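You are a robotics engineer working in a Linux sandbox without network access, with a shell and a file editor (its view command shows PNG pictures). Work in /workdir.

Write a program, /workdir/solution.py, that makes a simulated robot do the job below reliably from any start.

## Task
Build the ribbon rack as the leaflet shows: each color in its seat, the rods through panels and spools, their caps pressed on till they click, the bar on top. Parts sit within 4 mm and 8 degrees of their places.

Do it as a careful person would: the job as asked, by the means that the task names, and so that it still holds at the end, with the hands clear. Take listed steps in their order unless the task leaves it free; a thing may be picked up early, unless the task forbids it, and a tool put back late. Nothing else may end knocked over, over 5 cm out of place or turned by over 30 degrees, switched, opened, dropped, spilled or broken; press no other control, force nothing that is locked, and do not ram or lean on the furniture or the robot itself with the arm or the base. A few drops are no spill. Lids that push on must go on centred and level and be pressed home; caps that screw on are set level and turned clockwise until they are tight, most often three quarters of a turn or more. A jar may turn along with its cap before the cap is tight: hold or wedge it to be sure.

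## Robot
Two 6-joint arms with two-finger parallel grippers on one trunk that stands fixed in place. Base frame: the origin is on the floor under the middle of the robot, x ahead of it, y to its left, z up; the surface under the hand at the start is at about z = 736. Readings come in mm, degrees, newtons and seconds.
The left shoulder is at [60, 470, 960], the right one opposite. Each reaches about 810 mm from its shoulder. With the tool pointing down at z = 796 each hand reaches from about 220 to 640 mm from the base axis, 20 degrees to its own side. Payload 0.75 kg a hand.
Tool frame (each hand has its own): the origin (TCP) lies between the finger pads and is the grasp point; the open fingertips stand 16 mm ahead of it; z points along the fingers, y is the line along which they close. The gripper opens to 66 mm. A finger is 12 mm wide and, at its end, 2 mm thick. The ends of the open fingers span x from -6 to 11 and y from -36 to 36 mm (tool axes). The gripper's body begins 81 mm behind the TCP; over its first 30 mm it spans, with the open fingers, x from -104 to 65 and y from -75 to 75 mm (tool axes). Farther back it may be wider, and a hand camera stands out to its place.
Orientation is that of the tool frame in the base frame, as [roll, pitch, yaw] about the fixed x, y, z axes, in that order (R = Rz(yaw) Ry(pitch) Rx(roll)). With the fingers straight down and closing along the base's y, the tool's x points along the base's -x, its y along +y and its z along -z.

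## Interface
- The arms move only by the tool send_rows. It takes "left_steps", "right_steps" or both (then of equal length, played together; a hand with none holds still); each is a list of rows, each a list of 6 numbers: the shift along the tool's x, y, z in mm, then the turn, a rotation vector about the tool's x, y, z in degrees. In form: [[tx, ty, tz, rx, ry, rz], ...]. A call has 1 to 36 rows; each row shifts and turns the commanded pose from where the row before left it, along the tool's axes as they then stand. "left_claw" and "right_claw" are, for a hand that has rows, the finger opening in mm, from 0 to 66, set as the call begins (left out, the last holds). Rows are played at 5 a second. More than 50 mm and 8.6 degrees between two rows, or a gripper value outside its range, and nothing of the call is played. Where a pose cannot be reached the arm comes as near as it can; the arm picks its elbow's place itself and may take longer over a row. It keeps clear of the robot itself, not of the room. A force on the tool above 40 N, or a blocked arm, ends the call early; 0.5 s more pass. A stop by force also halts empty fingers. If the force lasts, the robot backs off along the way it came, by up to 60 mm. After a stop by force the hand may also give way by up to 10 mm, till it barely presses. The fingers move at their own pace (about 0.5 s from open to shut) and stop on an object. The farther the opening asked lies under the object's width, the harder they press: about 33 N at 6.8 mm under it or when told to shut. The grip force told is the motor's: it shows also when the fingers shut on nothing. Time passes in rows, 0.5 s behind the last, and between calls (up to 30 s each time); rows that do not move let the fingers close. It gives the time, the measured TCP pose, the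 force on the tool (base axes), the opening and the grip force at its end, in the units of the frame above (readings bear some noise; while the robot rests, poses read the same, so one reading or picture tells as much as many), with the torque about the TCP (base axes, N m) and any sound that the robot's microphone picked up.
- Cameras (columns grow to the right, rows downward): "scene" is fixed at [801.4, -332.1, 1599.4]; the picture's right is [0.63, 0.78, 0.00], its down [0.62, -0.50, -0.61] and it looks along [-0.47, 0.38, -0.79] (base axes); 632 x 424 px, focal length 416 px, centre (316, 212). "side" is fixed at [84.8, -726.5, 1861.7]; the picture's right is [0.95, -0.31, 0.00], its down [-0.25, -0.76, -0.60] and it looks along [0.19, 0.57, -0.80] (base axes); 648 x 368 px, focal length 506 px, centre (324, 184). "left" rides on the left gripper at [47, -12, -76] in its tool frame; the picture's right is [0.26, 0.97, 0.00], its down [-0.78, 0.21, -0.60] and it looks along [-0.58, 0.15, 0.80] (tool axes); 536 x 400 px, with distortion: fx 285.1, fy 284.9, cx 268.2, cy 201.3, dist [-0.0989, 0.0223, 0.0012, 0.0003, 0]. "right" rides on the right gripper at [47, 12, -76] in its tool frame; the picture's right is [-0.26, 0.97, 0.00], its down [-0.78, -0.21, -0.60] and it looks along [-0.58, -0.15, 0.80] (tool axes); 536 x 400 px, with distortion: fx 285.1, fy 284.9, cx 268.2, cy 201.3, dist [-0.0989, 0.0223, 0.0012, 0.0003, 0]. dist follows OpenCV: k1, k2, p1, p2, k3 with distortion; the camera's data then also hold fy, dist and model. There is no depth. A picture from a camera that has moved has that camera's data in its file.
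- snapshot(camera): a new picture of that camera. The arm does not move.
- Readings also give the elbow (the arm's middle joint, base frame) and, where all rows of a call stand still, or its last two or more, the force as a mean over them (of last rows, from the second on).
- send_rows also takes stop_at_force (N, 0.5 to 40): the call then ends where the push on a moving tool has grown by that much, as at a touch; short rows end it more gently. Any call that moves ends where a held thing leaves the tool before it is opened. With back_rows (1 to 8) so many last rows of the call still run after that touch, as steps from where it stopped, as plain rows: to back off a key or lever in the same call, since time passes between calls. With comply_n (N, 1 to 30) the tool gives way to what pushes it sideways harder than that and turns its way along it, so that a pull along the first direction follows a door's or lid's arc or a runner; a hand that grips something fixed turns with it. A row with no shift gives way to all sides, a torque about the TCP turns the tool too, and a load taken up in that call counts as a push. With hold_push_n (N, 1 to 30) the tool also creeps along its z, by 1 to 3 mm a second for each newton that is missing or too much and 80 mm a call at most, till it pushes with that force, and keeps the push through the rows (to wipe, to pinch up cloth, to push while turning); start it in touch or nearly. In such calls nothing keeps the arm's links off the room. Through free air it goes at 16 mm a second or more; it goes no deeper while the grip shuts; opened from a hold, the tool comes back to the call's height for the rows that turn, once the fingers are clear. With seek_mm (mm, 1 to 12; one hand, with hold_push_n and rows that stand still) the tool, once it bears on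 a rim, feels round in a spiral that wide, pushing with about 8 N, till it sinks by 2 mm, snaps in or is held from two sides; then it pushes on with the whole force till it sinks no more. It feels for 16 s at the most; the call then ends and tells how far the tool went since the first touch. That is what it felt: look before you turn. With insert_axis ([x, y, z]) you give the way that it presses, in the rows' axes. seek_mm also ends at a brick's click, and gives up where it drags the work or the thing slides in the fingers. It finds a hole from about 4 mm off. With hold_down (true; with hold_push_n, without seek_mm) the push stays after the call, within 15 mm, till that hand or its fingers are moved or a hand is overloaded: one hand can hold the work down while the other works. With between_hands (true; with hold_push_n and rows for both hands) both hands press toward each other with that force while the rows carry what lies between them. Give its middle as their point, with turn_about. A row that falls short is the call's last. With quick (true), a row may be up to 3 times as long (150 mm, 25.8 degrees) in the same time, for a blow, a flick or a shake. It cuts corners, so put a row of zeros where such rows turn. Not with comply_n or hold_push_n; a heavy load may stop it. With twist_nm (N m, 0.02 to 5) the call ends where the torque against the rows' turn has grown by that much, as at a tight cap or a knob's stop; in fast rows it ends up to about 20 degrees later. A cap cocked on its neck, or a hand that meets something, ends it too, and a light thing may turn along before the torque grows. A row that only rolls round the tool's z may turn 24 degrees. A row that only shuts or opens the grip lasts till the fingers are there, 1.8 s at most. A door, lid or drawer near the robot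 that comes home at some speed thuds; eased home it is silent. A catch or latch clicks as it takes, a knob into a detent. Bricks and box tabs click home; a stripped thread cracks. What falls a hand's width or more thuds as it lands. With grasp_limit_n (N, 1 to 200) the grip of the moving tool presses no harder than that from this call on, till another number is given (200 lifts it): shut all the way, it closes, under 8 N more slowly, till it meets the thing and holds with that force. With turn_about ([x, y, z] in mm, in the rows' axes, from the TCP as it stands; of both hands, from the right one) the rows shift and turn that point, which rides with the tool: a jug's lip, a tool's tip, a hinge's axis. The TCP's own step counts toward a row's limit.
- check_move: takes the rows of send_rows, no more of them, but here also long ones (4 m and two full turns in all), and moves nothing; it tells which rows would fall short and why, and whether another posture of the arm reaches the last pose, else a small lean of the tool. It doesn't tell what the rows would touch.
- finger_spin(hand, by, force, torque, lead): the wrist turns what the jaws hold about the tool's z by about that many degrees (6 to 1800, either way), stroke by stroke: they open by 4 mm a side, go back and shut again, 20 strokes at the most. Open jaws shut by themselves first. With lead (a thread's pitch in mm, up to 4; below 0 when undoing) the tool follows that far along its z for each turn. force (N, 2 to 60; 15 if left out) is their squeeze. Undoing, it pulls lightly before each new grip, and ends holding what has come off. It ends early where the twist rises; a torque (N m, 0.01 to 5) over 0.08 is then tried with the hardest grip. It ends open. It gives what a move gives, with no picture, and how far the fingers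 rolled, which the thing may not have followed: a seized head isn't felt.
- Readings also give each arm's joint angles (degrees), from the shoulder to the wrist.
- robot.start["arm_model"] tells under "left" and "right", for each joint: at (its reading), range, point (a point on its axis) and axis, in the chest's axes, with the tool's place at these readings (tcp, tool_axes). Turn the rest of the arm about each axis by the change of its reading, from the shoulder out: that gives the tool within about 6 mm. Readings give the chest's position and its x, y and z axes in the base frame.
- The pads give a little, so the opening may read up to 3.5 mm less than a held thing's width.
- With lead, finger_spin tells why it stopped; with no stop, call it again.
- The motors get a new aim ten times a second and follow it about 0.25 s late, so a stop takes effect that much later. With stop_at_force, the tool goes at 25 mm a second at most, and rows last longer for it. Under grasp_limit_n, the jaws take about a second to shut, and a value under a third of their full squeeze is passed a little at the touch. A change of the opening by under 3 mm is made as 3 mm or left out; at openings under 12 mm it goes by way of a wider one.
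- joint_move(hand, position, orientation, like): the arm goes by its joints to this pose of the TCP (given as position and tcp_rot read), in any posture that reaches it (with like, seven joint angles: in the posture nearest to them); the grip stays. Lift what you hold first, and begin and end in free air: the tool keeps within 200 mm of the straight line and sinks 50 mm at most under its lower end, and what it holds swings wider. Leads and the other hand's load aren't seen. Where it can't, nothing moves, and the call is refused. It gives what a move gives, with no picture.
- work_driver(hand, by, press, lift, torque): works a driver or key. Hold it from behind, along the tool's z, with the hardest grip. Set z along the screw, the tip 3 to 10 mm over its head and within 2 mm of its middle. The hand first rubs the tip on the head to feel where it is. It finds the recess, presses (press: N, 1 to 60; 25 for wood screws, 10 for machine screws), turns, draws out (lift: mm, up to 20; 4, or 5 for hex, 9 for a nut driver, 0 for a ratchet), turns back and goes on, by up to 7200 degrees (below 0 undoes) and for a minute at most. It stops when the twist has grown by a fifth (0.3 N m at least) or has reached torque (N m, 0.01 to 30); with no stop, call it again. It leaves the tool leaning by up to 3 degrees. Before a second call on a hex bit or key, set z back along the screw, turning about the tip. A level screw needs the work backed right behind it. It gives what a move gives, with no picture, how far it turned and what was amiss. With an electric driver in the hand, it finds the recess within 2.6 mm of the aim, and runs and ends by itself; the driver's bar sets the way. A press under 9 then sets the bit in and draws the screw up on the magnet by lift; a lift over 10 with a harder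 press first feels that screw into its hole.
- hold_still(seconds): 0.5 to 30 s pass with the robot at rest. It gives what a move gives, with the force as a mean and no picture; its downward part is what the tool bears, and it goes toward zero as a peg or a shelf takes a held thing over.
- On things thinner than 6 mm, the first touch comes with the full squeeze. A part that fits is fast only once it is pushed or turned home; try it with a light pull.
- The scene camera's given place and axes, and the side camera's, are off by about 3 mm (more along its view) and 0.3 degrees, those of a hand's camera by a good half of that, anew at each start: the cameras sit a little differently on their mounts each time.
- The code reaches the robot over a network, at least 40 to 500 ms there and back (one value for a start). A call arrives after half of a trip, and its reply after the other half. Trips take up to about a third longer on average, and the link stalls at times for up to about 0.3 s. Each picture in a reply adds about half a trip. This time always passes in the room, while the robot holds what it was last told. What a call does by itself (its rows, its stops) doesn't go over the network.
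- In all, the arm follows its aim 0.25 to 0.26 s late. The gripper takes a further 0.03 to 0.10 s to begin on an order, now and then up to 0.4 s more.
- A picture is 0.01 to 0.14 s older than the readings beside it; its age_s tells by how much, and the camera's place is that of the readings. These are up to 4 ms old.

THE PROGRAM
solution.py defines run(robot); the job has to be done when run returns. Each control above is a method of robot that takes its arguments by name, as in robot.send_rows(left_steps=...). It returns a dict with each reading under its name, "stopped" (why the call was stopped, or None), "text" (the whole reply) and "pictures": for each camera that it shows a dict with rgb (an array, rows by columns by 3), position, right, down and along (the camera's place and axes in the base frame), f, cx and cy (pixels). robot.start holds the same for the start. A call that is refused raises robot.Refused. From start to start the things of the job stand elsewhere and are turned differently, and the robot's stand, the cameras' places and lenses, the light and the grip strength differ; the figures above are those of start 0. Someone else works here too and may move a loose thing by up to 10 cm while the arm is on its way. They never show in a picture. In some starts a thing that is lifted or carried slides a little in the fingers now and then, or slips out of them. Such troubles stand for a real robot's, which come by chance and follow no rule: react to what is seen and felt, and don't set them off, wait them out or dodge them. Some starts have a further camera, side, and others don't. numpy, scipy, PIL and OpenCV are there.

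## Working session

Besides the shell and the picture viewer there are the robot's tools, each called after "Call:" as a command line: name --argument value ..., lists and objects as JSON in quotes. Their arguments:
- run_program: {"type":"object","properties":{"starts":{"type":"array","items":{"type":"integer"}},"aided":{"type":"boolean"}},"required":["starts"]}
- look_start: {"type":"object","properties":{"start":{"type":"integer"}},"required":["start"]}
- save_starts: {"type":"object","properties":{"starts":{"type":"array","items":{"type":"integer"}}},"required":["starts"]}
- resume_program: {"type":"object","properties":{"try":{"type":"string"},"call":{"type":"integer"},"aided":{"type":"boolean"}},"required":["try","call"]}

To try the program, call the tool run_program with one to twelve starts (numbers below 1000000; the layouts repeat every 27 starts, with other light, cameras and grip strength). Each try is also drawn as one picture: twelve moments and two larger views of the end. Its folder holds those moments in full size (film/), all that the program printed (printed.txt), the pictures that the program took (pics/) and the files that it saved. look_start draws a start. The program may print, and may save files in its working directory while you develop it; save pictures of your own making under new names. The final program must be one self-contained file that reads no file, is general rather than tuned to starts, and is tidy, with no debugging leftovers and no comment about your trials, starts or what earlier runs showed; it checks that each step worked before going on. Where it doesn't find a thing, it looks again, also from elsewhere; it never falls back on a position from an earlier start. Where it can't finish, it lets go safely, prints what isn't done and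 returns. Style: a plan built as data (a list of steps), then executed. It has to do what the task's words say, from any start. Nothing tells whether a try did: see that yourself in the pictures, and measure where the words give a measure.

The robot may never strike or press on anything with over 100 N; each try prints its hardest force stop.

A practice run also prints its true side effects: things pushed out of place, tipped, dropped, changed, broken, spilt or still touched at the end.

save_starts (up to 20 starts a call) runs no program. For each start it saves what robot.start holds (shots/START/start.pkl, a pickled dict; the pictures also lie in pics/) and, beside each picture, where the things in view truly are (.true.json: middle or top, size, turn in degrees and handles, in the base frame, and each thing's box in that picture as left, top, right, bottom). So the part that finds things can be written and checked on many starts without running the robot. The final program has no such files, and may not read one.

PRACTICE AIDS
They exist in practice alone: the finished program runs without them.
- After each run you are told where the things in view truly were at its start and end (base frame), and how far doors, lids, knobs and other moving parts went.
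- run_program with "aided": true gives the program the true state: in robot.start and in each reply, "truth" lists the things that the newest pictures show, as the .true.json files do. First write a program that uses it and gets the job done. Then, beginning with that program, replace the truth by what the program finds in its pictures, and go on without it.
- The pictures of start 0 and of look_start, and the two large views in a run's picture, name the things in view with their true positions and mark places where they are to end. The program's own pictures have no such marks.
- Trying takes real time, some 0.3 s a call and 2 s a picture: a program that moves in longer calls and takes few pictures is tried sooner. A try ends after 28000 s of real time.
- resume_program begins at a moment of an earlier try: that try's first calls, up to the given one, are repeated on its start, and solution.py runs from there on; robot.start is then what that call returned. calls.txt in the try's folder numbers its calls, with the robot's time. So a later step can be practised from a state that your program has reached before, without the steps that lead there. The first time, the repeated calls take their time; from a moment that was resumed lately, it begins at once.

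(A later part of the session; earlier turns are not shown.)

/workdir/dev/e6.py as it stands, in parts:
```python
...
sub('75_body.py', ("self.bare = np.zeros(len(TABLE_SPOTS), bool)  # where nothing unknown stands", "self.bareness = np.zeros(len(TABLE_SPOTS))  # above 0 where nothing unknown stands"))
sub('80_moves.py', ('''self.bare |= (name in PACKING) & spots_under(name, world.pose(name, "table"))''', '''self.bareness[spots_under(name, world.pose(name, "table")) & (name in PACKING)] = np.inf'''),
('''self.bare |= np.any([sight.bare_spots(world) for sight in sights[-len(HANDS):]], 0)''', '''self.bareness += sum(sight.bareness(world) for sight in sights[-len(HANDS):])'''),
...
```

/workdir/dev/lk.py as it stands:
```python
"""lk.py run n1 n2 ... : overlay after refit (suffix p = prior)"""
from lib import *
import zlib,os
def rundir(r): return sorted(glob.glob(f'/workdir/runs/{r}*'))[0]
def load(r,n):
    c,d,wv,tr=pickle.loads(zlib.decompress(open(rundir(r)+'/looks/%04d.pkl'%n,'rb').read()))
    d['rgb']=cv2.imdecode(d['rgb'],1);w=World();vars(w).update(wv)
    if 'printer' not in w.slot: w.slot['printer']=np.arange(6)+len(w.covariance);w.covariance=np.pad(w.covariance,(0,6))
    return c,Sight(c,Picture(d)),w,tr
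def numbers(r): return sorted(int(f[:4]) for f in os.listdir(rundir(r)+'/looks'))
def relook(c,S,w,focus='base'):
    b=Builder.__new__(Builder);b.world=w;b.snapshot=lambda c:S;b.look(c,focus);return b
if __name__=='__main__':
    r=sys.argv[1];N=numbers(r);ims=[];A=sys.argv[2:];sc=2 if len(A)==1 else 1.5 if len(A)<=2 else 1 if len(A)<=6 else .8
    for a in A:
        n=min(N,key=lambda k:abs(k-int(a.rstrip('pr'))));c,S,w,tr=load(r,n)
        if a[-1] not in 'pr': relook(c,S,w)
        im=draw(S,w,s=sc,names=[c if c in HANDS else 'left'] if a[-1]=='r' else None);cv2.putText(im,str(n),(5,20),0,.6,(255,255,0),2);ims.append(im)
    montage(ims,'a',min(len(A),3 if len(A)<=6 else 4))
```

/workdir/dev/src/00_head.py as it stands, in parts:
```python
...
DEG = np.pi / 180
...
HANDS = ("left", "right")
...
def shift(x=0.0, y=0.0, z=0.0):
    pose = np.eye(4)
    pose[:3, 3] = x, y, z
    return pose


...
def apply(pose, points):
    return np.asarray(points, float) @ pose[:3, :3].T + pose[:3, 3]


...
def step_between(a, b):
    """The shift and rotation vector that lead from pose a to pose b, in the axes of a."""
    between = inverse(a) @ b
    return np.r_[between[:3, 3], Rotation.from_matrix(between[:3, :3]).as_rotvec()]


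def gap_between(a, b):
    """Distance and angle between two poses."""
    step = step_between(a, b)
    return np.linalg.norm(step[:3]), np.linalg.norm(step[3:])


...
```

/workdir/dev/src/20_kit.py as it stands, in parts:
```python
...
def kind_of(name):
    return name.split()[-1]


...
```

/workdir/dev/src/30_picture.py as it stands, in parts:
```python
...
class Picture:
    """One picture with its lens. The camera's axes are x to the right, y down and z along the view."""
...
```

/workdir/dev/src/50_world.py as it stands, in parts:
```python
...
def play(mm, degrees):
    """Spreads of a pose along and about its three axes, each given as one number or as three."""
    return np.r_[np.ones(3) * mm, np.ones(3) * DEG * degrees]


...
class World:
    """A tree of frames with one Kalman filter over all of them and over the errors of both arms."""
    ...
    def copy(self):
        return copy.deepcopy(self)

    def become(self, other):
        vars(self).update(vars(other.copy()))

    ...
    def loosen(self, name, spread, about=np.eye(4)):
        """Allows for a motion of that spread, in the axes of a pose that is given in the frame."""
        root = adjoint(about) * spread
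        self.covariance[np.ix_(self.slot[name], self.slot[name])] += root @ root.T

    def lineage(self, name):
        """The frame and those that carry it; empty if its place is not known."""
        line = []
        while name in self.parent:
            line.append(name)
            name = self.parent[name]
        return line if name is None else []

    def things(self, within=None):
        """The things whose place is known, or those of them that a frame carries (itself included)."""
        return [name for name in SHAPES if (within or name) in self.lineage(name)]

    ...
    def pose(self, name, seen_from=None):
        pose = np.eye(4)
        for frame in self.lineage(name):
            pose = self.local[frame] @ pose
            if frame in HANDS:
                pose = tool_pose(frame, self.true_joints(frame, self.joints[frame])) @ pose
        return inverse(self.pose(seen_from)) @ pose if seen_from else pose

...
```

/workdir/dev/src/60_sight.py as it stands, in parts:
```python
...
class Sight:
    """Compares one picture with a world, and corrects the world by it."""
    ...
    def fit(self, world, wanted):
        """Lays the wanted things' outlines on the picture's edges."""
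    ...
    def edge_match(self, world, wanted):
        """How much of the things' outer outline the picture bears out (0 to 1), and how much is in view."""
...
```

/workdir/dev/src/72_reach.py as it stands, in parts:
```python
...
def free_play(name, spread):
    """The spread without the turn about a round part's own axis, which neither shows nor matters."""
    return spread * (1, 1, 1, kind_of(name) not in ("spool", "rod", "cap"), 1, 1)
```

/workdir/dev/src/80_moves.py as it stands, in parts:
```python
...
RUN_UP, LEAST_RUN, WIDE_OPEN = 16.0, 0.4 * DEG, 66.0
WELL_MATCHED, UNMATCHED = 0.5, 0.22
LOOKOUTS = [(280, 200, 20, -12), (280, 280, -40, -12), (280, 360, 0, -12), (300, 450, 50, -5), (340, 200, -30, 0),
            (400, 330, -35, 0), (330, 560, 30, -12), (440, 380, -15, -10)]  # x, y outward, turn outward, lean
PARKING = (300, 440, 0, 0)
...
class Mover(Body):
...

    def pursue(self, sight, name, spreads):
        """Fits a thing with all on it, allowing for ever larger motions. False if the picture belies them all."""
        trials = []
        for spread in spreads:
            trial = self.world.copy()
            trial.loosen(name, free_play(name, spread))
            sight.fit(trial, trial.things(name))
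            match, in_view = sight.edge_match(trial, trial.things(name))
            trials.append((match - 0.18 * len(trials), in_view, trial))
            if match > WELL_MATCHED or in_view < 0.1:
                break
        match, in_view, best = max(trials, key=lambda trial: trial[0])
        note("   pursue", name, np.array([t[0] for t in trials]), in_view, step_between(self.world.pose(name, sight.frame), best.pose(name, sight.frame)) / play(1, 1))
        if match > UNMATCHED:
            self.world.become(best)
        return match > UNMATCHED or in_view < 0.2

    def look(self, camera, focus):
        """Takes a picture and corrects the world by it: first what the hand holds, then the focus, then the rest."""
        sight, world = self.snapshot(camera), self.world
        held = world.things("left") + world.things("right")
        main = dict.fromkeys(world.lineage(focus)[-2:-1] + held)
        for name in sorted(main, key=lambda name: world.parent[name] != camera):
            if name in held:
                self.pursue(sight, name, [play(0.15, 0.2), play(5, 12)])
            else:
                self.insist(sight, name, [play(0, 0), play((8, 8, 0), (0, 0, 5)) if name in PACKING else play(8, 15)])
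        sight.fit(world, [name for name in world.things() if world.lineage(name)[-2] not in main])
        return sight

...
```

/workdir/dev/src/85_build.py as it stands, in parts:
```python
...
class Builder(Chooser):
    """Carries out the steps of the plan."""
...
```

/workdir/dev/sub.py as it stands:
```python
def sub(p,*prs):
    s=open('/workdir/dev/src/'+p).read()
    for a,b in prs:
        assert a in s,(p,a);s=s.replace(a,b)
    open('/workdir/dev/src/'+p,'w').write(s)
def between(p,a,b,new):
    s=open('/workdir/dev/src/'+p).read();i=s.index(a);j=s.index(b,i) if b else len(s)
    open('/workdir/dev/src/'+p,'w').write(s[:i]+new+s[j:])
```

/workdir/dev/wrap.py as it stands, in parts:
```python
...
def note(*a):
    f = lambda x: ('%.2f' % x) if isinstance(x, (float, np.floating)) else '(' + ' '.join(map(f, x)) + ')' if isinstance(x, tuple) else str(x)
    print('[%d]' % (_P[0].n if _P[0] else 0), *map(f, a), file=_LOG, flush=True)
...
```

View /workdir/v/a.png

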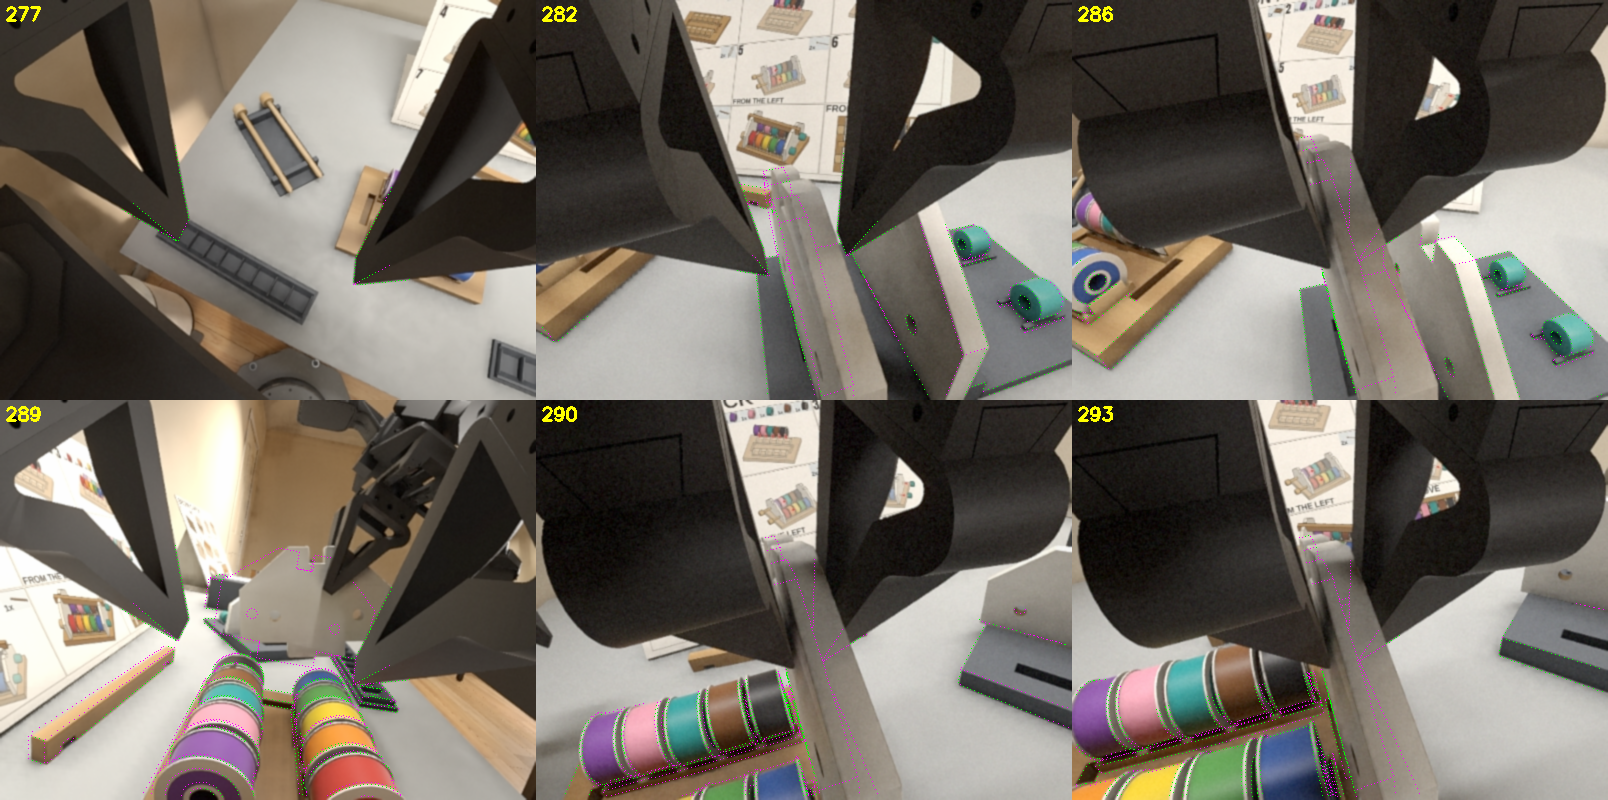

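```bash
cd /workdir/runs; sed -n '/STEP 11/,/STEP 12/p' 025_start10/log.txt | grep -v "pursue base" | sed -e 's/dq \[[^]]*\]//' -e 's/short \[[^]]*\]//' | cut -c1-120 | head -100
```

```text
[223] STEP 11 set_in ['first panel'] real 578 t 421.30
[223] choice 5.72 right base [75.5  0.  18.6] lean 16.00
[224]   mv r [ 511.6 -221.   872.3]   F [0.4, 1.5, 3.0] w 66.00
[225]    pursue stand [0.85] 0.83 [-0.63 -0.26 -0.09 -0.09 -0.06 -0.02]
[225]    pursue first panel [0.81] 0.83 [-0.02  0.    0.   -0.03  0.03 -0.  ]
[226]   mv r [ 522.1 -218.5  831. ]   F [-7.9, -4.0, 1.8] w 28.10
[227]    pursue stand [0.82] 0.66 [ 0.01 -0.25 -0.53 -0.03  0.01 -0.08]
[228]   mv r [ 527.4 -217.4  815.8]   F [-7.2, -4.1, 3.2] w 28.10
[228]   align [0.22 0.02 0.79] [-0.22  0.02 -0.79]
[229] grasp first panel 9.20 26.90
[230]   mv r [ 527.7 -218.4  858. ]   F [-0.6, -0.5, -5.6] w 8.90
[231]    pursue first panel [0.88] 0.81 [ 0.35  0.72 -0.26 -0.6  -0.41  0.05]
[231]    pursue stand [0.88] 0.65 [-0.25  0.06 -0.24  0.   -0.01  0.11]
[231] in hand [ 0.35  0.71 -0.24 -0.61 -0.41  0.05]
[232]   mv r [453.  -36.  871.4]   F [1.8, 1.0, 2.4] w 8.90
[232] watch [  0  45 160] 0.50
[233]   mv l [452.8 118.3 866. ]   F [-5.6, 3.5, 2.1] w 66.00
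[234]    pursue first panel [0.65] 0.83 [-1.73 -0.5  -1.37 -1.31 -0.37 -0.41]
[235]    pursue first panel [0.78] 0.82 [ 0.74 -0.01  0.26  0.18  0.66  0.23]
[236]   mv r [455.  -37.5 837.6]   F [0.7, -1.0, 1.9] w 8.90
[237]    pursue first panel [0.69] 0.61 [ 0.2   0.02  0.21 -0.06 -0.01 -0.05]
[238]    pursue first panel [0.79] 0.81 [-0.04  0.07  0.09  0.04  0.04  0.07]
[239]   mv r [454.5 -36.6 834.2]   F [2.2, 0.9, 1.9] w 8.90
[239]   align [0.53 1.18 1.32] [0.45 1.18 1.31]
[240]   mv r [452.3 -36.2 831.7]   F [1.5, 1.3, 1.8] w 8.90
[240]   align [0.29 0.9  1.23] [ 0.28 -0.9  -1.2 ]
[241]   mv r [453.4 -36.5 833.5]   F [0.9, 0.5, 2.1] w 8.90
[241]   align [0.45 0.04 0.65] [ 0.4  -0.04  0.6 ]
[242]   mv r [453.2 -35.7 824.4]   F [0.5, 0.8, 2.5] w 8.90
[243]    pursue first panel [0.53] 0.48 [ 0.05 -0.29  0.25 -0.1   0.08 -0.14]
[244]    pursue first panel [0.8] 0.78 [-0.53  0.18 -0.03  0.11  0.41  0.13]
[244]  stage 9 [-1.05 -0.04  9.94] [-0.23  0.69 -0.11]
[245]   mv r [452.8 -36.4 817.5]   F [-2.9, -5.0, 3.7] w 8.90
[246]    pursue first panel [0.63] 0.46 [-0.01  0.33  0.25  0.63  0.03 -0.37]
[247]    pursue first panel [0.86] 0.77 [-0.31  0.17 -0.04 -0.12  0.29  0.45]
[247]  stage -0.50 [-0.06 -0.08  2.11] [0.5  0.47 0.  ]
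[249]   mv r [434.8 -37.3 877.4]   F [6.8, 8.4, -1.2] w 20.10
[251]    pursue first panel [0.61] 0.85 [ 0.22  0.01 -0.16  0.15  0.16  0.09]
[251] seated first panel [ 0.22  0.01 -0.16] 0.24 (0.61 0.85) (0.61 0.99)
[251] choice 2.88 left base [-75.5   0.   18.6] lean 40.00
[252]   mv r [ 299.3 -439.2 1060.1]   F [4.4, 1.4, 3.3] w 66.00
[253]   mv l [384.  -43.6 869.7]   F [0.7, -0.7, 2.6] w 66.00
[254]    pursue first panel [0.83] 0.84 [ 0.02 -0.07  0.01  0.02 -0.01 -0.  ]
[255]   mv l [410.4 -40.4 836.7]   F [-5.2, 10.0, 1.7] w 28.10
[257]   mv l [421.2 -39.1 823.2]   F [-5.2, 11.4, 2.8] w 28.10
[257]   align [0.28 0.13 0.73] [ 0.28 -0.13 -0.73]
[258] grasp first panel 9.20 27.00
[259]   mv l [421.1 -40.9 868.1]   F [-1.2, 1.5, -3.7] w 9.20
[260]    pursue first panel [0.69] 0.60 [ 0.74  0.05  0.36 -0.08  1.52  0.91]
[260] in hand [ 0.74  0.05  0.35 -0.08  1.52  0.91]
[261]   mv l [409.  110.  877.4]   F [-0.4, -0.6, 2.5] w 9.20
[261] watch [  0  45 160] 0.45
[262]   mv r [441.5 -38.7 864.7]   F [-6.5, -5.2, 1.6] w 66.00
[263]    pursue first panel [0.14 0.05] 0.84 [ 0.32  0.78  0.46 -0.34 -0.02  0.13]
[264]    pursue first panel [0.72] 0.60 [-0.1  -0.02  0.74 -0.13  0.3   0.31]
[265]   mv l [410.8 109.7 853.3]   F [-1.1, 2.7, 9.7] w 9.20
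[266]    pursue first panel [ 0.04 -0.05] 0.68 [ 0.02  0.03  0.18  0.    0.01 -0.01]
[267]    pursue first panel [0.51] 0.60 [-0.03 -0.24  0.   -0.2  -0.12  0.01]
[268]   mv l [407.  105.3 846.6]   F [-0.9, -0.3, 11.8] w 9.60
[268]   align [5.79 1.46 8.37] [ 5.48 -1.45  7.87]
[269]   mv l [411.2 109.6 846.5]   F [-3.1, 3.2, 13.6] w 9.20
[269]   align [1.59 2.59 7.83] [1.42 2.58 7.49]
[270]   mv l [412.7 109.2 846.5]   F [-0.9, 2.1, 11.4] w 9.20
[270]   align [1.91 4.07 7.88] [1.83 4.07 7.53]
[271]   mv l [411.5 109.5 863.6]   F [0.4, -0.5, -5.3] w 9.20
[271] TROUBLE something is in the left hand's way
[273]   mv r [442.2 -79.4 908.7]   F [9.0, 5.0, -2.2] w 66.00
[274] choice 0.72 left base [-75.5   0.   18.6] lean 39.61
[275]   mv l [409.  109.1 873.2]   F [0.8, -0.9, 1.8] w 9.20
[275] watch [  0  45 160] 0.46
[276]   mv r [438.5 -39.  861.1]   F [0.9, 0.7, 2.9] w 66.00
[277]    pursue first panel [0.18 0.05] 0.83 [-0.38  0.01 -1.47 -0.21 -0.1   0.04]
[278]    pursue first panel [0.69] 0.61 [ 0.22 -0.04 -0.37  0.24 -0.45 -0.19]
[279]   mv l [412.2 109.9 851.7]   F [-1.1, 0.7, 10.8] w 9.20
[280]    pursue first panel [0.13 0.15] 0.67 [-0.19  3.9  -5.08  4.82 -0.27  8.54]
[281]    pursue first panel [0.53] 0.61 [ 0.01  0.05  0.09 -0.01 -0.12  0.03]
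[282]   mv l [406.9 106.5 844.2]   F [-2.6, -0.1, 14.2] w 9.60
[282]   align [4.66 1.87 5.27] [ 4.39 -1.87  5.  ]
[283]   mv l [409.7 110.7 844.6]   F [-2.6, 4.5, 13.9] w 9.20
[283]   align [0.44 1.06 5.47] [0.3  1.06 5.27]
[284]   mv l [411.1 111.5 844. ]   F [-1.6, 4.4, 13.1] w 9.20
[284]   align [0.51 2.49 4.85] [-0.44  2.49  4.66]
[285]   mv l [409.7 112.7 862.8]   F [0.6, -0.3, -4.9] w 9.20
[285] TROUBLE something is in the left hand's way
[287]   mv r [438.7 -81.5 903.5]   F [7.1, 4.3, -3.1] w 66.00
[288] choice 0.73 left base [-75.5   0.   18.6] lean 39.84
[289]   mv l [407.4 111.3 872.8]   F [-0.3, -0.4, 2.8] w 9.20
[289] watch [  0  45 160] 0.46
[290]   mv r [439.7 -38.2 860.7]   F [1.1, -0.4, 3.0] w 66.00
[291]    pursue first panel [0.23 0.07] 0.83 [-0.07  0.   -0.64  0.15 -0.09 -0.05]
[292]    pursue first panel [0.69] 0.61 [-0.54  0.01  0.05  0.05  0.37  0.08]
[293]   mv l [411.3 110.8 849.1]   F [-1.9, 1.0, 8.2] w 9.20
[294]    pursue first panel [ 0.19 -0.  ] 0.68 [-0.02  0.16 -0.04  0.06 -0.   -0.01]
[295]    pursue first panel [0.53] 0.61 [ 0.13  0.07  0.02  0.04 -0.15  0.1 ]
[296]   mv l [408.6 106.1 846.6]   F [-3.8, 0.7, 12.9] w 9.90
[296]   align [5.69 0.01 7.74] [5.37 0.01 7.4 ]
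[297]   mv l [408.  109.4 842.8]   F [-0.6, 0.6, 11.2] w 9.20
[297]   align [2.02 0.96 3.38] [ 1.94 -0.96  3.26]
[298]   mv l [410.9 113.4 842.6]   F [-2.6, 2.3, 12.1] w 9.20
[298]   align [2.87 2.58 3.45] [-2.7   2.58  3.24]
```

```bash
cd /workdir/dev; export OMP_NUM_THREADS=1 OPENBLAS_NUM_THREADS=1; python lk.py 025_start10 257p 260 263p 264 277p 291p | tail -1; cat src/30_picture.py | sed -n 60,183p
```

```text
   pursue base [0.77] 0.4078052273540995 [-0.81  0.74  0.17  0.09  0.25  0.13]
        for solid, mask in zip(shape.solids, near):
            chosen = np.flatnonzero(mask)
            if len(chosen):
                entry, face = solid.hit(eye, rays[chosen] @ pose[:3, :3])
                closer = entry < depth[chosen]
                chosen = chosen[closer]
                depth[chosen], owner[chosen], stuff[chosen] = entry[closer], number, STUFFS.index(solid.stuff)
                normal[chosen] = face[closer] @ pose[:3, :3].T
    return depth, owner, stuff, normal


class Outline:
    """Points on those edges of a scene that the picture should show, and the edges found near them."""

    def __init__(self, picture, scene, wanted, spacing):
        self.picture = picture
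        parts = [self._sample(number, *scene[number], spacing) for number in wanted]
        self.owner, self.points, self.tangents = map(np.concatenate, zip(*parts))
        self.pixels = picture.project(self.points)
        along = unit(picture.project(self.points + 0.1 * self.tangents) - self.pixels)
        self.across = along[:, ::-1] * (1, -1)
        count = max(1, len(self.pixels))
        self._keep(picture.shows(self.pixels))
        depth, in_front, _, _ = cast(scene, unit(self.points))
        clear = depth > np.linalg.norm(self.points, axis=1) - 0.4
        self.share_in_view = float(np.sum(clear | np.isin(in_front, wanted)) / count)
        self._keep(clear)
        _, owner_a, stuff_a, normal_a = cast(scene, picture.rays(self.pixels - 1.4 * self.across))
        _, owner_b, stuff_b, normal_b = cast(scene, picture.rays(self.pixels + 1.4 * self.across))
        self.contrast = LOG_COLOURS[stuff_b] - LOG_COLOURS[stuff_a]
        self.bold = np.linalg.norm(self.contrast, axis=1) > 0.5
        self.outer = owner_a != owner_b
        differs = (stuff_a != stuff_b) | (np.sum(normal_a * normal_b, 1) < 0.85)
        masked = (stuff_a == BULK) | (stuff_b == BULK)
        self._keep(differs & ~masked & ((owner_a == self.owner) | (owner_b == self.owner)))

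    def _keep(self, mask):
        for name, value in list(vars(self).items()):
            if isinstance(value, np.ndarray):
                setattr(self, name, value[mask])

    def _sample(self, number, shape, pose, spacing):
        starts, ends, face_a, face_b = shape.edges.transpose(1, 0, 2)
        sight = inverse(pose)[:3, 3] - (starts + ends) / 2
        front_a, front_b = np.sum(face_a * sight, 1) > 0, np.sum(face_b * sight, 1) > 0
        seen = (front_a != front_b) | (front_a & shape.sharp)
        lengths = np.linalg.norm(np.cross(ends - starts, sight), axis=1) / np.sum(sight ** 2, 1)
        marks = np.r_[0, np.cumsum(np.minimum(lengths, 2) * seen * shape.stress * self.picture.focal[0] / spacing)]
        at = np.arange(0.5, marks[-1])
        edge = np.searchsorted(marks, at, "right") - 1
        share = (at - marks[edge]) / (marks[edge + 1] - marks[edge])
        run = ends[edge] - starts[edge]
        return np.full(len(at), number), apply(pose, starts[edge] + share[:, None] * run), unit(run) @ pose[:3, :3].T

    def slopes(self):
        """How many pixels each point moves across its edge per small step of its owner, in camera axes."""
        pull = np.stack([np.sum((self.picture.project(self.points + 0.01 * axis) - self.pixels) * self.across, 1)
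                         for axis in np.eye(3)], 1) / 0.01
        return np.c_[pull, np.cross(self.points, pull)]

    def search(self, reach):
        """Offsets (pixels across each edge) of the best edges within reach, and their worth from 0 to 1."""
        steps = np.arange(-reach - 3, reach + 4)
        line = self.pixels[:, None] + steps[None, :, None] * self.across[:, None]
        along = self.across[:, None, ::-1] * (1.5, -1.5)
        one, other = self.picture.colours(line + along), self.picture.colours(line - along)
        profile = (one + other + self.picture.colours(line)) / 3
        rise = np.linalg.norm(profile[:, 3:-1] - profile[:, 1:-3], axis=2)
        before, peak, after = rise[:, :-2], rise[:, 1:-1], rise[:, 2:]
        sideways = np.linalg.norm((one - other)[:, 3:-3], axis=2) / 1.5
        logs = np.log(profile + DARK_LEVEL)
        change = logs[:, 5:-1] - logs[:, 1:-5]
        amount = np.linalg.norm(change, axis=2)
        expected = np.linalg.norm(self.contrast, axis=1)[:, None]
        cosines = [np.sum(unit(change @ lens) * unit(self.contrast @ lens)[:, None], 2) for lens in (np.eye(3), UNSHADE)]
        agreement = np.clip(1.3 * np.maximum(*cosines), 0, 1) ** 2
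        worth = np.where(self.bold[:, None], agreement * np.tanh(amount / (0.3 * expected + 1e-6)) ** 2,
                         0.6 * np.tanh(amount / 0.2) ** 2)
        worth *= np.exp(-(sideways / (0.45 * peak + 1)) ** 2) * np.tanh(peak / 6) ** 2
        worth *= (peak > before) & (peak >= after) & self.picture.shows(line[:, 3:-3], 1)
        offsets = steps[3:-3] + np.clip(0.5 * (before - after) / np.minimum(before - 2 * peak + after, -1e-6), -1, 1)
        best = np.argsort(-worth, 1)[:, :2 + reach // 6]
        return np.take_along_axis(offsets, best, 1), np.take_along_axis(worth, best, 1)


def settle(slopes, offsets, worth, weight, start, blur, final=0.7):
    """The step, in units of its own prior spread, that best lays the outline points on found edges.

    Returns it with the information that the edges gave and how well each point is matched.
    """
    step, eye = start.copy(), np.eye(len(start))
    for sigma in np.r_[np.geomspace(max(blur, final), final, 7), final, final]:
        misses = offsets - (slopes @ step)[:, None]
        votes = worth * np.exp(-0.5 * (misses / sigma) ** 2)
        matched = votes.sum(1)
        aim = np.sum(votes * offsets, 1) / np.maximum(matched, 1e-9)
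        pull = slopes * (weight * matched / (matched + 0.25) / sigma ** 2)[:, None]
        information = pull.T @ slopes
        step = np.linalg.solve(information + eye, pull.T @ aim)
    return step, information, np.minimum(matched, 1)


def best_step(slopes, offsets, worth, weight, random):
    """Like settle, but first tries many steps that the prior allows, so as not to slip by an edge."""
    values, vectors = np.linalg.eigh(slopes.T @ (slopes * weight[:, None]) / weight.sum())
    spreads, modes = np.sqrt(np.abs(values[-8:])), vectors[:, -8:]
    some = random.choice(len(slopes), 250, p=weight / weight.sum())
    moves = (slopes[some] @ modes).astype(np.float32)
    near_offsets, near_worth = offsets[some].astype(np.float32), worth[some].astype(np.float32)
    blur = max(1.2, 0.3 * spreads[-1])
    tries = (1.2 * random.standard_normal((900, len(spreads)))).astype(np.float32)
    while True:
        misses = near_offsets - (tries @ moves.T)[:, :, None]
        fit = (near_worth * np.maximum(0, 1 - (misses / (2 * blur)) ** 2)).max(2).mean(1)
        tries = tries[np.argsort(0.5 * np.sum(tries ** 2, 1) - 2 * weight.sum() * fit)[:30]]
        if blur <= 1.2:
            break
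        scatter = np.minimum(0.6, 0.7 * blur / np.maximum(spreads, 1e-6))
        tries = np.vstack([tries] + [tries + scatter * random.standard_normal(tries.shape) for _ in range(14)])
        tries, blur = tries.astype(np.float32), max(1.2, 0.7 * blur)
    results = [settle(slopes, offsets, worth, weight, modes @ start, 2.0) for start in (tries[0], tries[3], 0 * tries[0])]
    return max(results, key=lambda result: 2 * weight @ result[2] - 0.5 * result[0] @ result[0])
```

View /workdir/v/a.png

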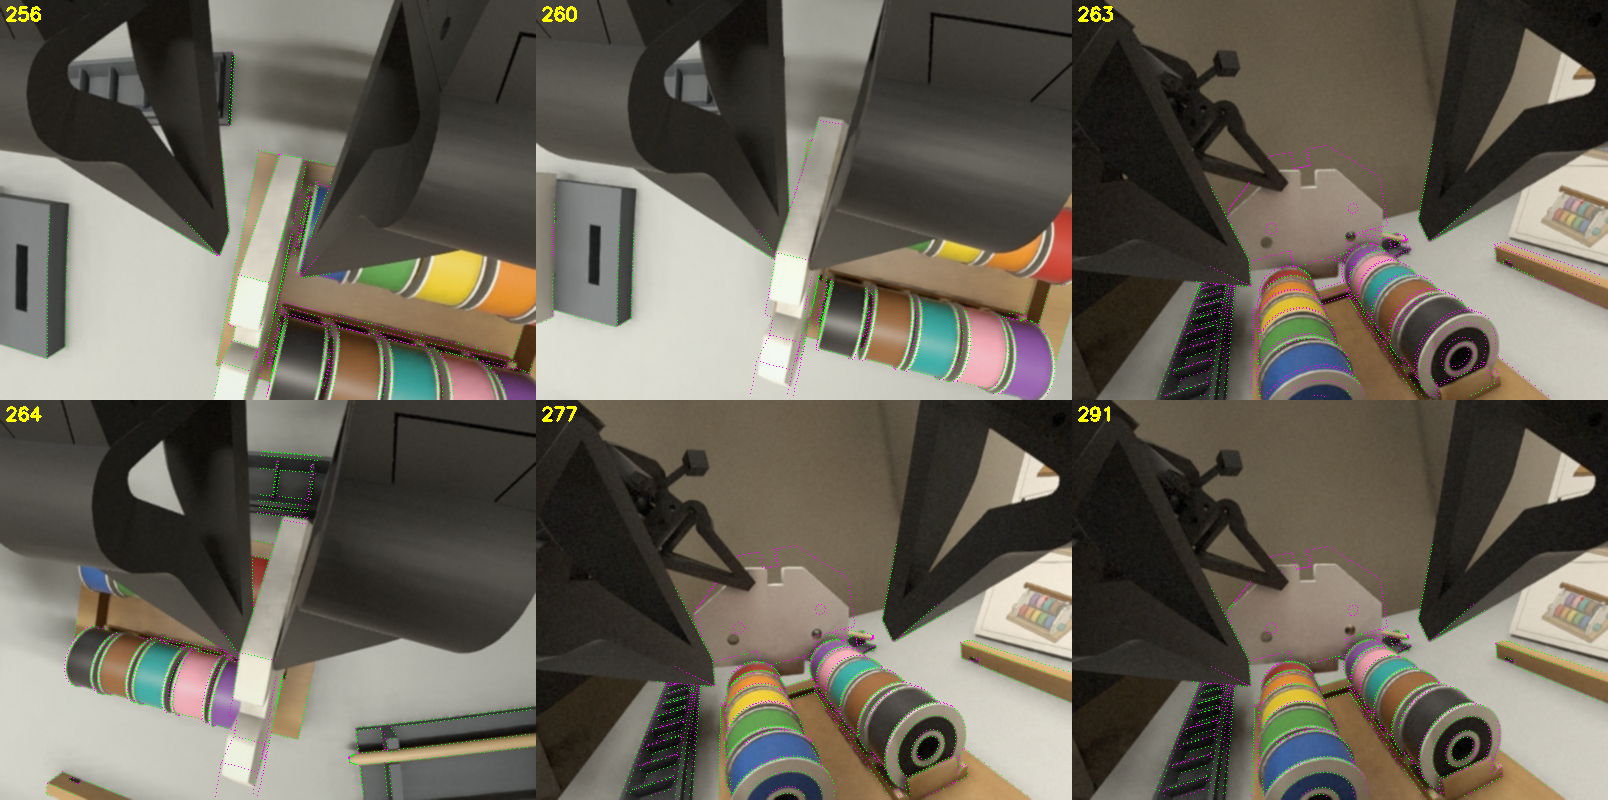

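```bash
cd /workdir/dev; cat > t_slide.py <<'EOF'
from lk import *
CEN=dict(spool=(0,0,0),panel=(0,0,33),rod=(77.3,0,0),bar=(0,0,9))
def tname(n): return {'spool':n.split()[0]+' ribbon','panel':'end panel','rod':'wooden rod','bar':'tie bar'}.get(kind_of(n))
def err(w,tr,n):
    if not tname(n) or not tr: return None
    c=apply(w.pose(n),CEN[kind_of(n)]);T=[np.array(t['centre'],float) for t in tr if tname(n) in t['name']]
    B=[np.array(t['centre'],float) for t in tr if 'rack base' in t['name']]
    if not T or not B or not w.lineage('base'): return None
    e=min((t-c-(B[0]-apply(w.pose('base'),(0,0,16))) for t in T),key=np.linalg.norm)
    return e if np.linalg.norm(e)<45 else None
if __name__=='__main__':
  for r in sys.argv[1:]:
    for d in sorted(glob.glob('/workdir/runs/%s*'%r)):
        r_=d.split('/')[-1]+'/';out={}
        for k in numbers(r_[:-1]) if 0 else sorted(int(f[:4]) for f in os.listdir(d+'/looks')):
            c,dd,wv,tr=pickle.loads(zlib.decompress(open(d+'/looks/%04d.pkl'%k,'rb').read()));w=World.__new__(World);vars(w).update(wv)
            for n in w.things('left')+w.things('right'):
                e=err(w,tr,n)
                if e is not None and np.linalg.norm(e)>4.5: out.setdefault(n,[]).append('%d:%s'%(k,e.round().astype(int)))
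        print(r_,{n:(len(v),v[:2]) for n,v in out.items()})
EOF
export OMP_NUM_THREADS=1 OPENBLAS_NUM_THREADS=1; python t_slide.py 021 023 025
```

```text
021_start0/ {'pink spool': (1, ['51:[ 5 -2 -1]']), 'first rod': (13, ['335:[1 4 3]', '337:[2 3 4]'])}
021_start11/ {'first rod': (1, ['396:[-1  4  3]']), 'second rod': (3, ['425:[ 4 -5  0]', '427:[ 3 -5  1]'])}
021_start2/ {'first rod': (2, ['370:[ 0  3 -7]', '372:[ 0  3 -5]']), 'second rod': (10, ['430:[-3  3 -8]', '432:[-2  3 -7]'])}
021_start5/ {'pink spool': (1, ['52:[ 4 -1 -2]']), 'second rod': (4, ['376:[ 3 -6  1]', '378:[ 3 -6  0]'])}
021_start6/ {'first rod': (3, ['326:[-2  4  1]', '328:[-1  4  2]'])}
021_start7/ {'blue spool': (1, ['214:[-2  3  3]']), 'first rod': (2, ['370:[0 4 2]', '372:[0 4 1]']), 'second rod': (2, ['402:[-1  4  1]', '404:[0 4 2]'])}
023_start1/ {'pink spool': (1, ['52:[-1 -2 -5]']), 'second rod': (2, ['389:[ 4 -9 -1]', '391:[ 5 -8 -1]'])}
023_start11/ {}
023_start2/ {}
023_start21/ {'first rod': (1, ['376:[2 0 6]'])}
023_start24/ {}
023_start8/ {'bar': (1, ['590:[ 1  1 -4]'])}
025_start10/ {'pink spool': (1, ['51:[ 0 -2 -4]']), 'first panel': (14, ['260:[ -5   0 -14]', '263:[ -6  -1 -15]'])}
025_start12/ {}
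025_start13/ {'purple spool': (1, ['32:[ 1 -2  5]'])}
025_start16/ {}
025_start19/ {}
025_start24/ {'blue spool': (1, ['210:[ 3 -2 -6]']), 'first rod': (1, ['352:[-5  1  1]']), 'bar': (1, ['491:[0 2 4]'])}
025_start3/ {}
025_start9/ {'first panel': (197, ['286:[-10 -11  10]', '289:[-14  -5   9]'])}
```

```bash
cd /workdir/dev; cat > e7.py <<'EOF'
from sub import *
between('80_moves.py', "    def pursue(", "    def look(", '''    def pursue(self, sight, name, spreads):
        """Fits a thing with all on it, allowing for ever larger motions. False if the picture belies them all.

        The spreads of a held thing are meant in the hand's axes.
        """
        trials, holder = [], self.world.parent[name]
        for spread in spreads:
            trial = self.world.copy()
            if holder in HANDS:
                trial.loosen(name, spread, trial.pose(holder, name) @ shift(z=10))
            else:
                trial.loosen(name, free_play(name, spread))
            sight.fit(trial, trial.things(name))
            match, in_view = sight.edge_match(trial, trial.things(name))
            trials.append((match - (0.33 if trials else 0.18), in_view, trial))
            if match > WELL_MATCHED + 0.25 * (holder in HANDS) or in_view < 0.1:
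                break
        match, in_view, best = max(trials, key=lambda trial: trial[0])
        note("   pursue", name, np.array([t[0] for t in trials]), in_view, step_between(self.world.pose(name, sight.frame), best.pose(name, sight.frame)) / play(1, 1))
        if match > UNMATCHED:
            self.world.become(best)
        return match > UNMATCHED or in_view < 0.2

''')
EOF
grep -n "trials.append((match - 0.18" -B3 -A3 src/80_moves.py
```

```text
102-            trial.loosen(name, free_play(name, spread))
103-            sight.fit(trial, trial.things(name))
104-            match, in_view = sight.edge_match(trial, trial.things(name))
105:            trials.append((match - 0.18 * len(trials), in_view, trial))
106-            if match > WELL_MATCHED or in_view < 0.1:
107-                break
108-        match, in_view, best = max(trials, key=lambda trial: trial[0])
```

```bash
cd /workdir/dev; sed -i 's/match - (0.33 if trials else 0.18)/match - 0.18 * bool(trials)/' e7.py; cat >> e7.py <<'EOF'
sub('80_moves.py', ("self.pursue(sight, name, [play(0.15, 0.2), play(5, 12)])", "self.pursue(sight, name, SLIDES)"),
("WELL_MATCHED, UNMATCHED = 0.5, 0.22\n", "WELL_MATCHED, UNMATCHED = 0.5, 0.22\nSLIDES = [play(0.15, 0.2), play((4, 0.5, 4), (3, 8, 3)), play((12, 0.3, 12), (1, 15, 1))]  # in the fingers\n"))
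EOF
PYTHONPATH=. python e7.py; cat > t_held.py <<'EOF'
from t_slide import *
import lib
log=[];lib.note=lambda *a:log.append(a)
for r in sys.argv[1:]:
    for d in sorted(glob.glob('/workdir/runs/%s'%r)):
        cnt=0;t=time.time();out=[]
        for k in sorted(int(f[:4]) for f in os.listdir(d+'/looks')):
            if 'start9' in d and k>305: break
            c,dd,wv,tr=pickle.loads(zlib.decompress(open(d+'/looks/%04d.pkl'%k,'rb').read()));w=World.__new__(World);vars(w).update(wv)
            for n in w.things('left')+w.things('right'):
                if c not in HANDS or n=='base': continue
                dd['rgb']=cv2.imdecode(dd['rgb'],1);S=Sight(c,Picture(dd));e0=err(w,tr,n);L=w.local[n];log.clear();cnt+=1
                b=Builder.__new__(Builder);b.world=w
                if w.parent[n]!=c and w.lineage('base'): b.pursue(S,'base',[play(0,0)])
                b.pursue(S,n,SLIDES);m=log[-1][2]
                if len(m)>1 and m[1:].max()>m[0]-0.06:
                    e1=err(w,tr,n);out.append(' '.join(map(str,(k,n,'own' if w.parent[n]==c else 'watch',m,np.round(np.array(gap_between(L,w.local[n]))/(1,DEG),1),None if e0 is None else e0.round(),None if e1 is None else e1.round()))))
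        print(d[-11:],cnt,'%.0fs'%(time.time()-t));print('\n'.join(out),flush=True)
EOF
export OMP_NUM_THREADS=1 OPENBLAS_NUM_THREADS=1; (python t_held.py 025_start9 025_start12 025_start13 025_start3 > o1.txt &  python t_held.py 025_start10 025_start16 025_start19 025_start24 > o2.txt; wait); cat o1.txt o2.txt
```

```text
/025_start9 58 11s
168 orange spool own [0.45 0.58] [0.9 7.4] [ 1.  0. -1.] [ 0.  0. -0.]
286 first panel own [0.54 0.17 0.69] [23.5 11.6] [-10. -11.  10.] [1. 0. 3.]
290 first panel own [0.45 0.66] [8.5 5.1] [-14.  -5.   9.] [-20.  -6.  11.]
292 first panel watch [0.05 0.08 0.55] [25.2 12. ] [-16.  -5.   8.] [ 1. -1.  0.]
293 first panel own [0.47 0.5  0.3 ] [1.9 0.9] [-16.  -5.   8.] [-16.  -5.   9.]
300 first panel watch [0.1  0.2  0.23] [15.4  6.8] [-19.  -6.   6.] [-11.  -6.  16.]
303 first panel watch [0.1  0.02 0.1 ] [0. 0.] [-19.  -6.   5.] [-19.  -6.   5.]
304 first panel own [0.4  0.54 0.21] [1.3 0.5] [-19.  -6.   5.] [-19.  -6.   4.]
025_start12 116 22s

025_start13 103 15s
271 first panel watch [0.44 0.57 0.26] [3.6 3.5] [ 0.  0. -0.] [ 0.  2. -1.]
/025_start3 104 20s

025_start10 132 29s
246 first panel watch [0.63 0.65] [1.  2.7] [-2.  1.  1.] [-2.  1.  1.]
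260 first panel own [0.68 0.52 0.66] [0.7 1.7] [ -5.   0. -14.] [ -5.  -1. -14.]
266 first panel watch [ 0.04 -0.05  0.57] [17.9  9.7] [ -5.   0. -15.] [-0. -0. -0.]
267 first panel own [0.51 0.47 0.47] [0.3 0.2] [ -5.   0. -15.] [ -6.   0. -15.]
277 first panel watch [0.18 0.02 0.59] [16.7 10. ] [ -5.  -0. -14.] [ 0.  1. -0.]
280 first panel watch [0.13 0.12 0.59] [16.   8.9] [ -6.   0. -13.] [-0.  0. -0.]
281 first panel own [0.53 0.54 0.54] [4.6 3.2] [ -6.   0. -13.] [ -4.  -1. -11.]
291 first panel watch [0.21 0.05 0.57] [14.   8.5] [ -4.  -1. -11.] [ 0.  0. -0.]
292 first panel own [0.69 0.56 0.71] [14.3  8.6] [ -4.  -1. -10.] [1. 0. 0.]
294 first panel watch [0.19 0.59] [13.4  8.3] [ -5.  -0. -10.] [-0. -0.  0.]
295 first panel own [0.59 0.66] [12.2  7.7] [ -5.  -0. -10.] [-0.  0. -1.]
303 first panel watch [0.14 0.54 0.49] [6.  3.1] [-1.  3. -5.] [0. 2. 1.]
312 first panel own [0.65 0.73] [5.  4.4] [ 0. -1.  1.] [1. 2. 1.]
315 first panel own [0.68 0.69] [3.2 2.4] [ 0. -2.  1.] [-0.  0.  1.]
371 second panel own [0.54 0.62] [2.2 1.3] [-1. -0.  1.] [-3. -0.  1.]
378 second panel watch [0.17 0.58] [4.4 0.6] [-1.  0. -3.] [-1. -0.  1.]
025_start16 110 23s
56 purple spool own [0.42 0.57 0.57] [3.5 8.1] [-1.  4.  1.] [-0.  0.  1.]
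144 brown spool own [0.57 0.5  0.52] [0.1 0.1] [ 1. -1.  1.] [ 1. -1.  1.]
201 orange spool own [0.64 0.63] [0.2 0.4] [ 1. -0.  1.] [ 0. -0.  1.]
025_start19 120 24s
227 green spool own [0.41 0.43 0.4 ] [0.9 1.8] [0. 0. 1.] [ 0. -0.  0.]
310 first panel watch [0.5  0.55 0.51] [1.1 1. ] [-1. -0.  1.] [-0.  0.  1.]
025_start24 121 23s
56 pink spool own [0.64 0.72] [2.9 2.6] [-1. -0. -0.] [-1. -3.  0.]
457 second cap watch [0.32 0.37 0.28] [0.7 0.4] None None
490 bar watch [0.49 0.52 0.5 ] [1.8 2.6] [-1.  3.  2.] [-0.  3.  4.]
```

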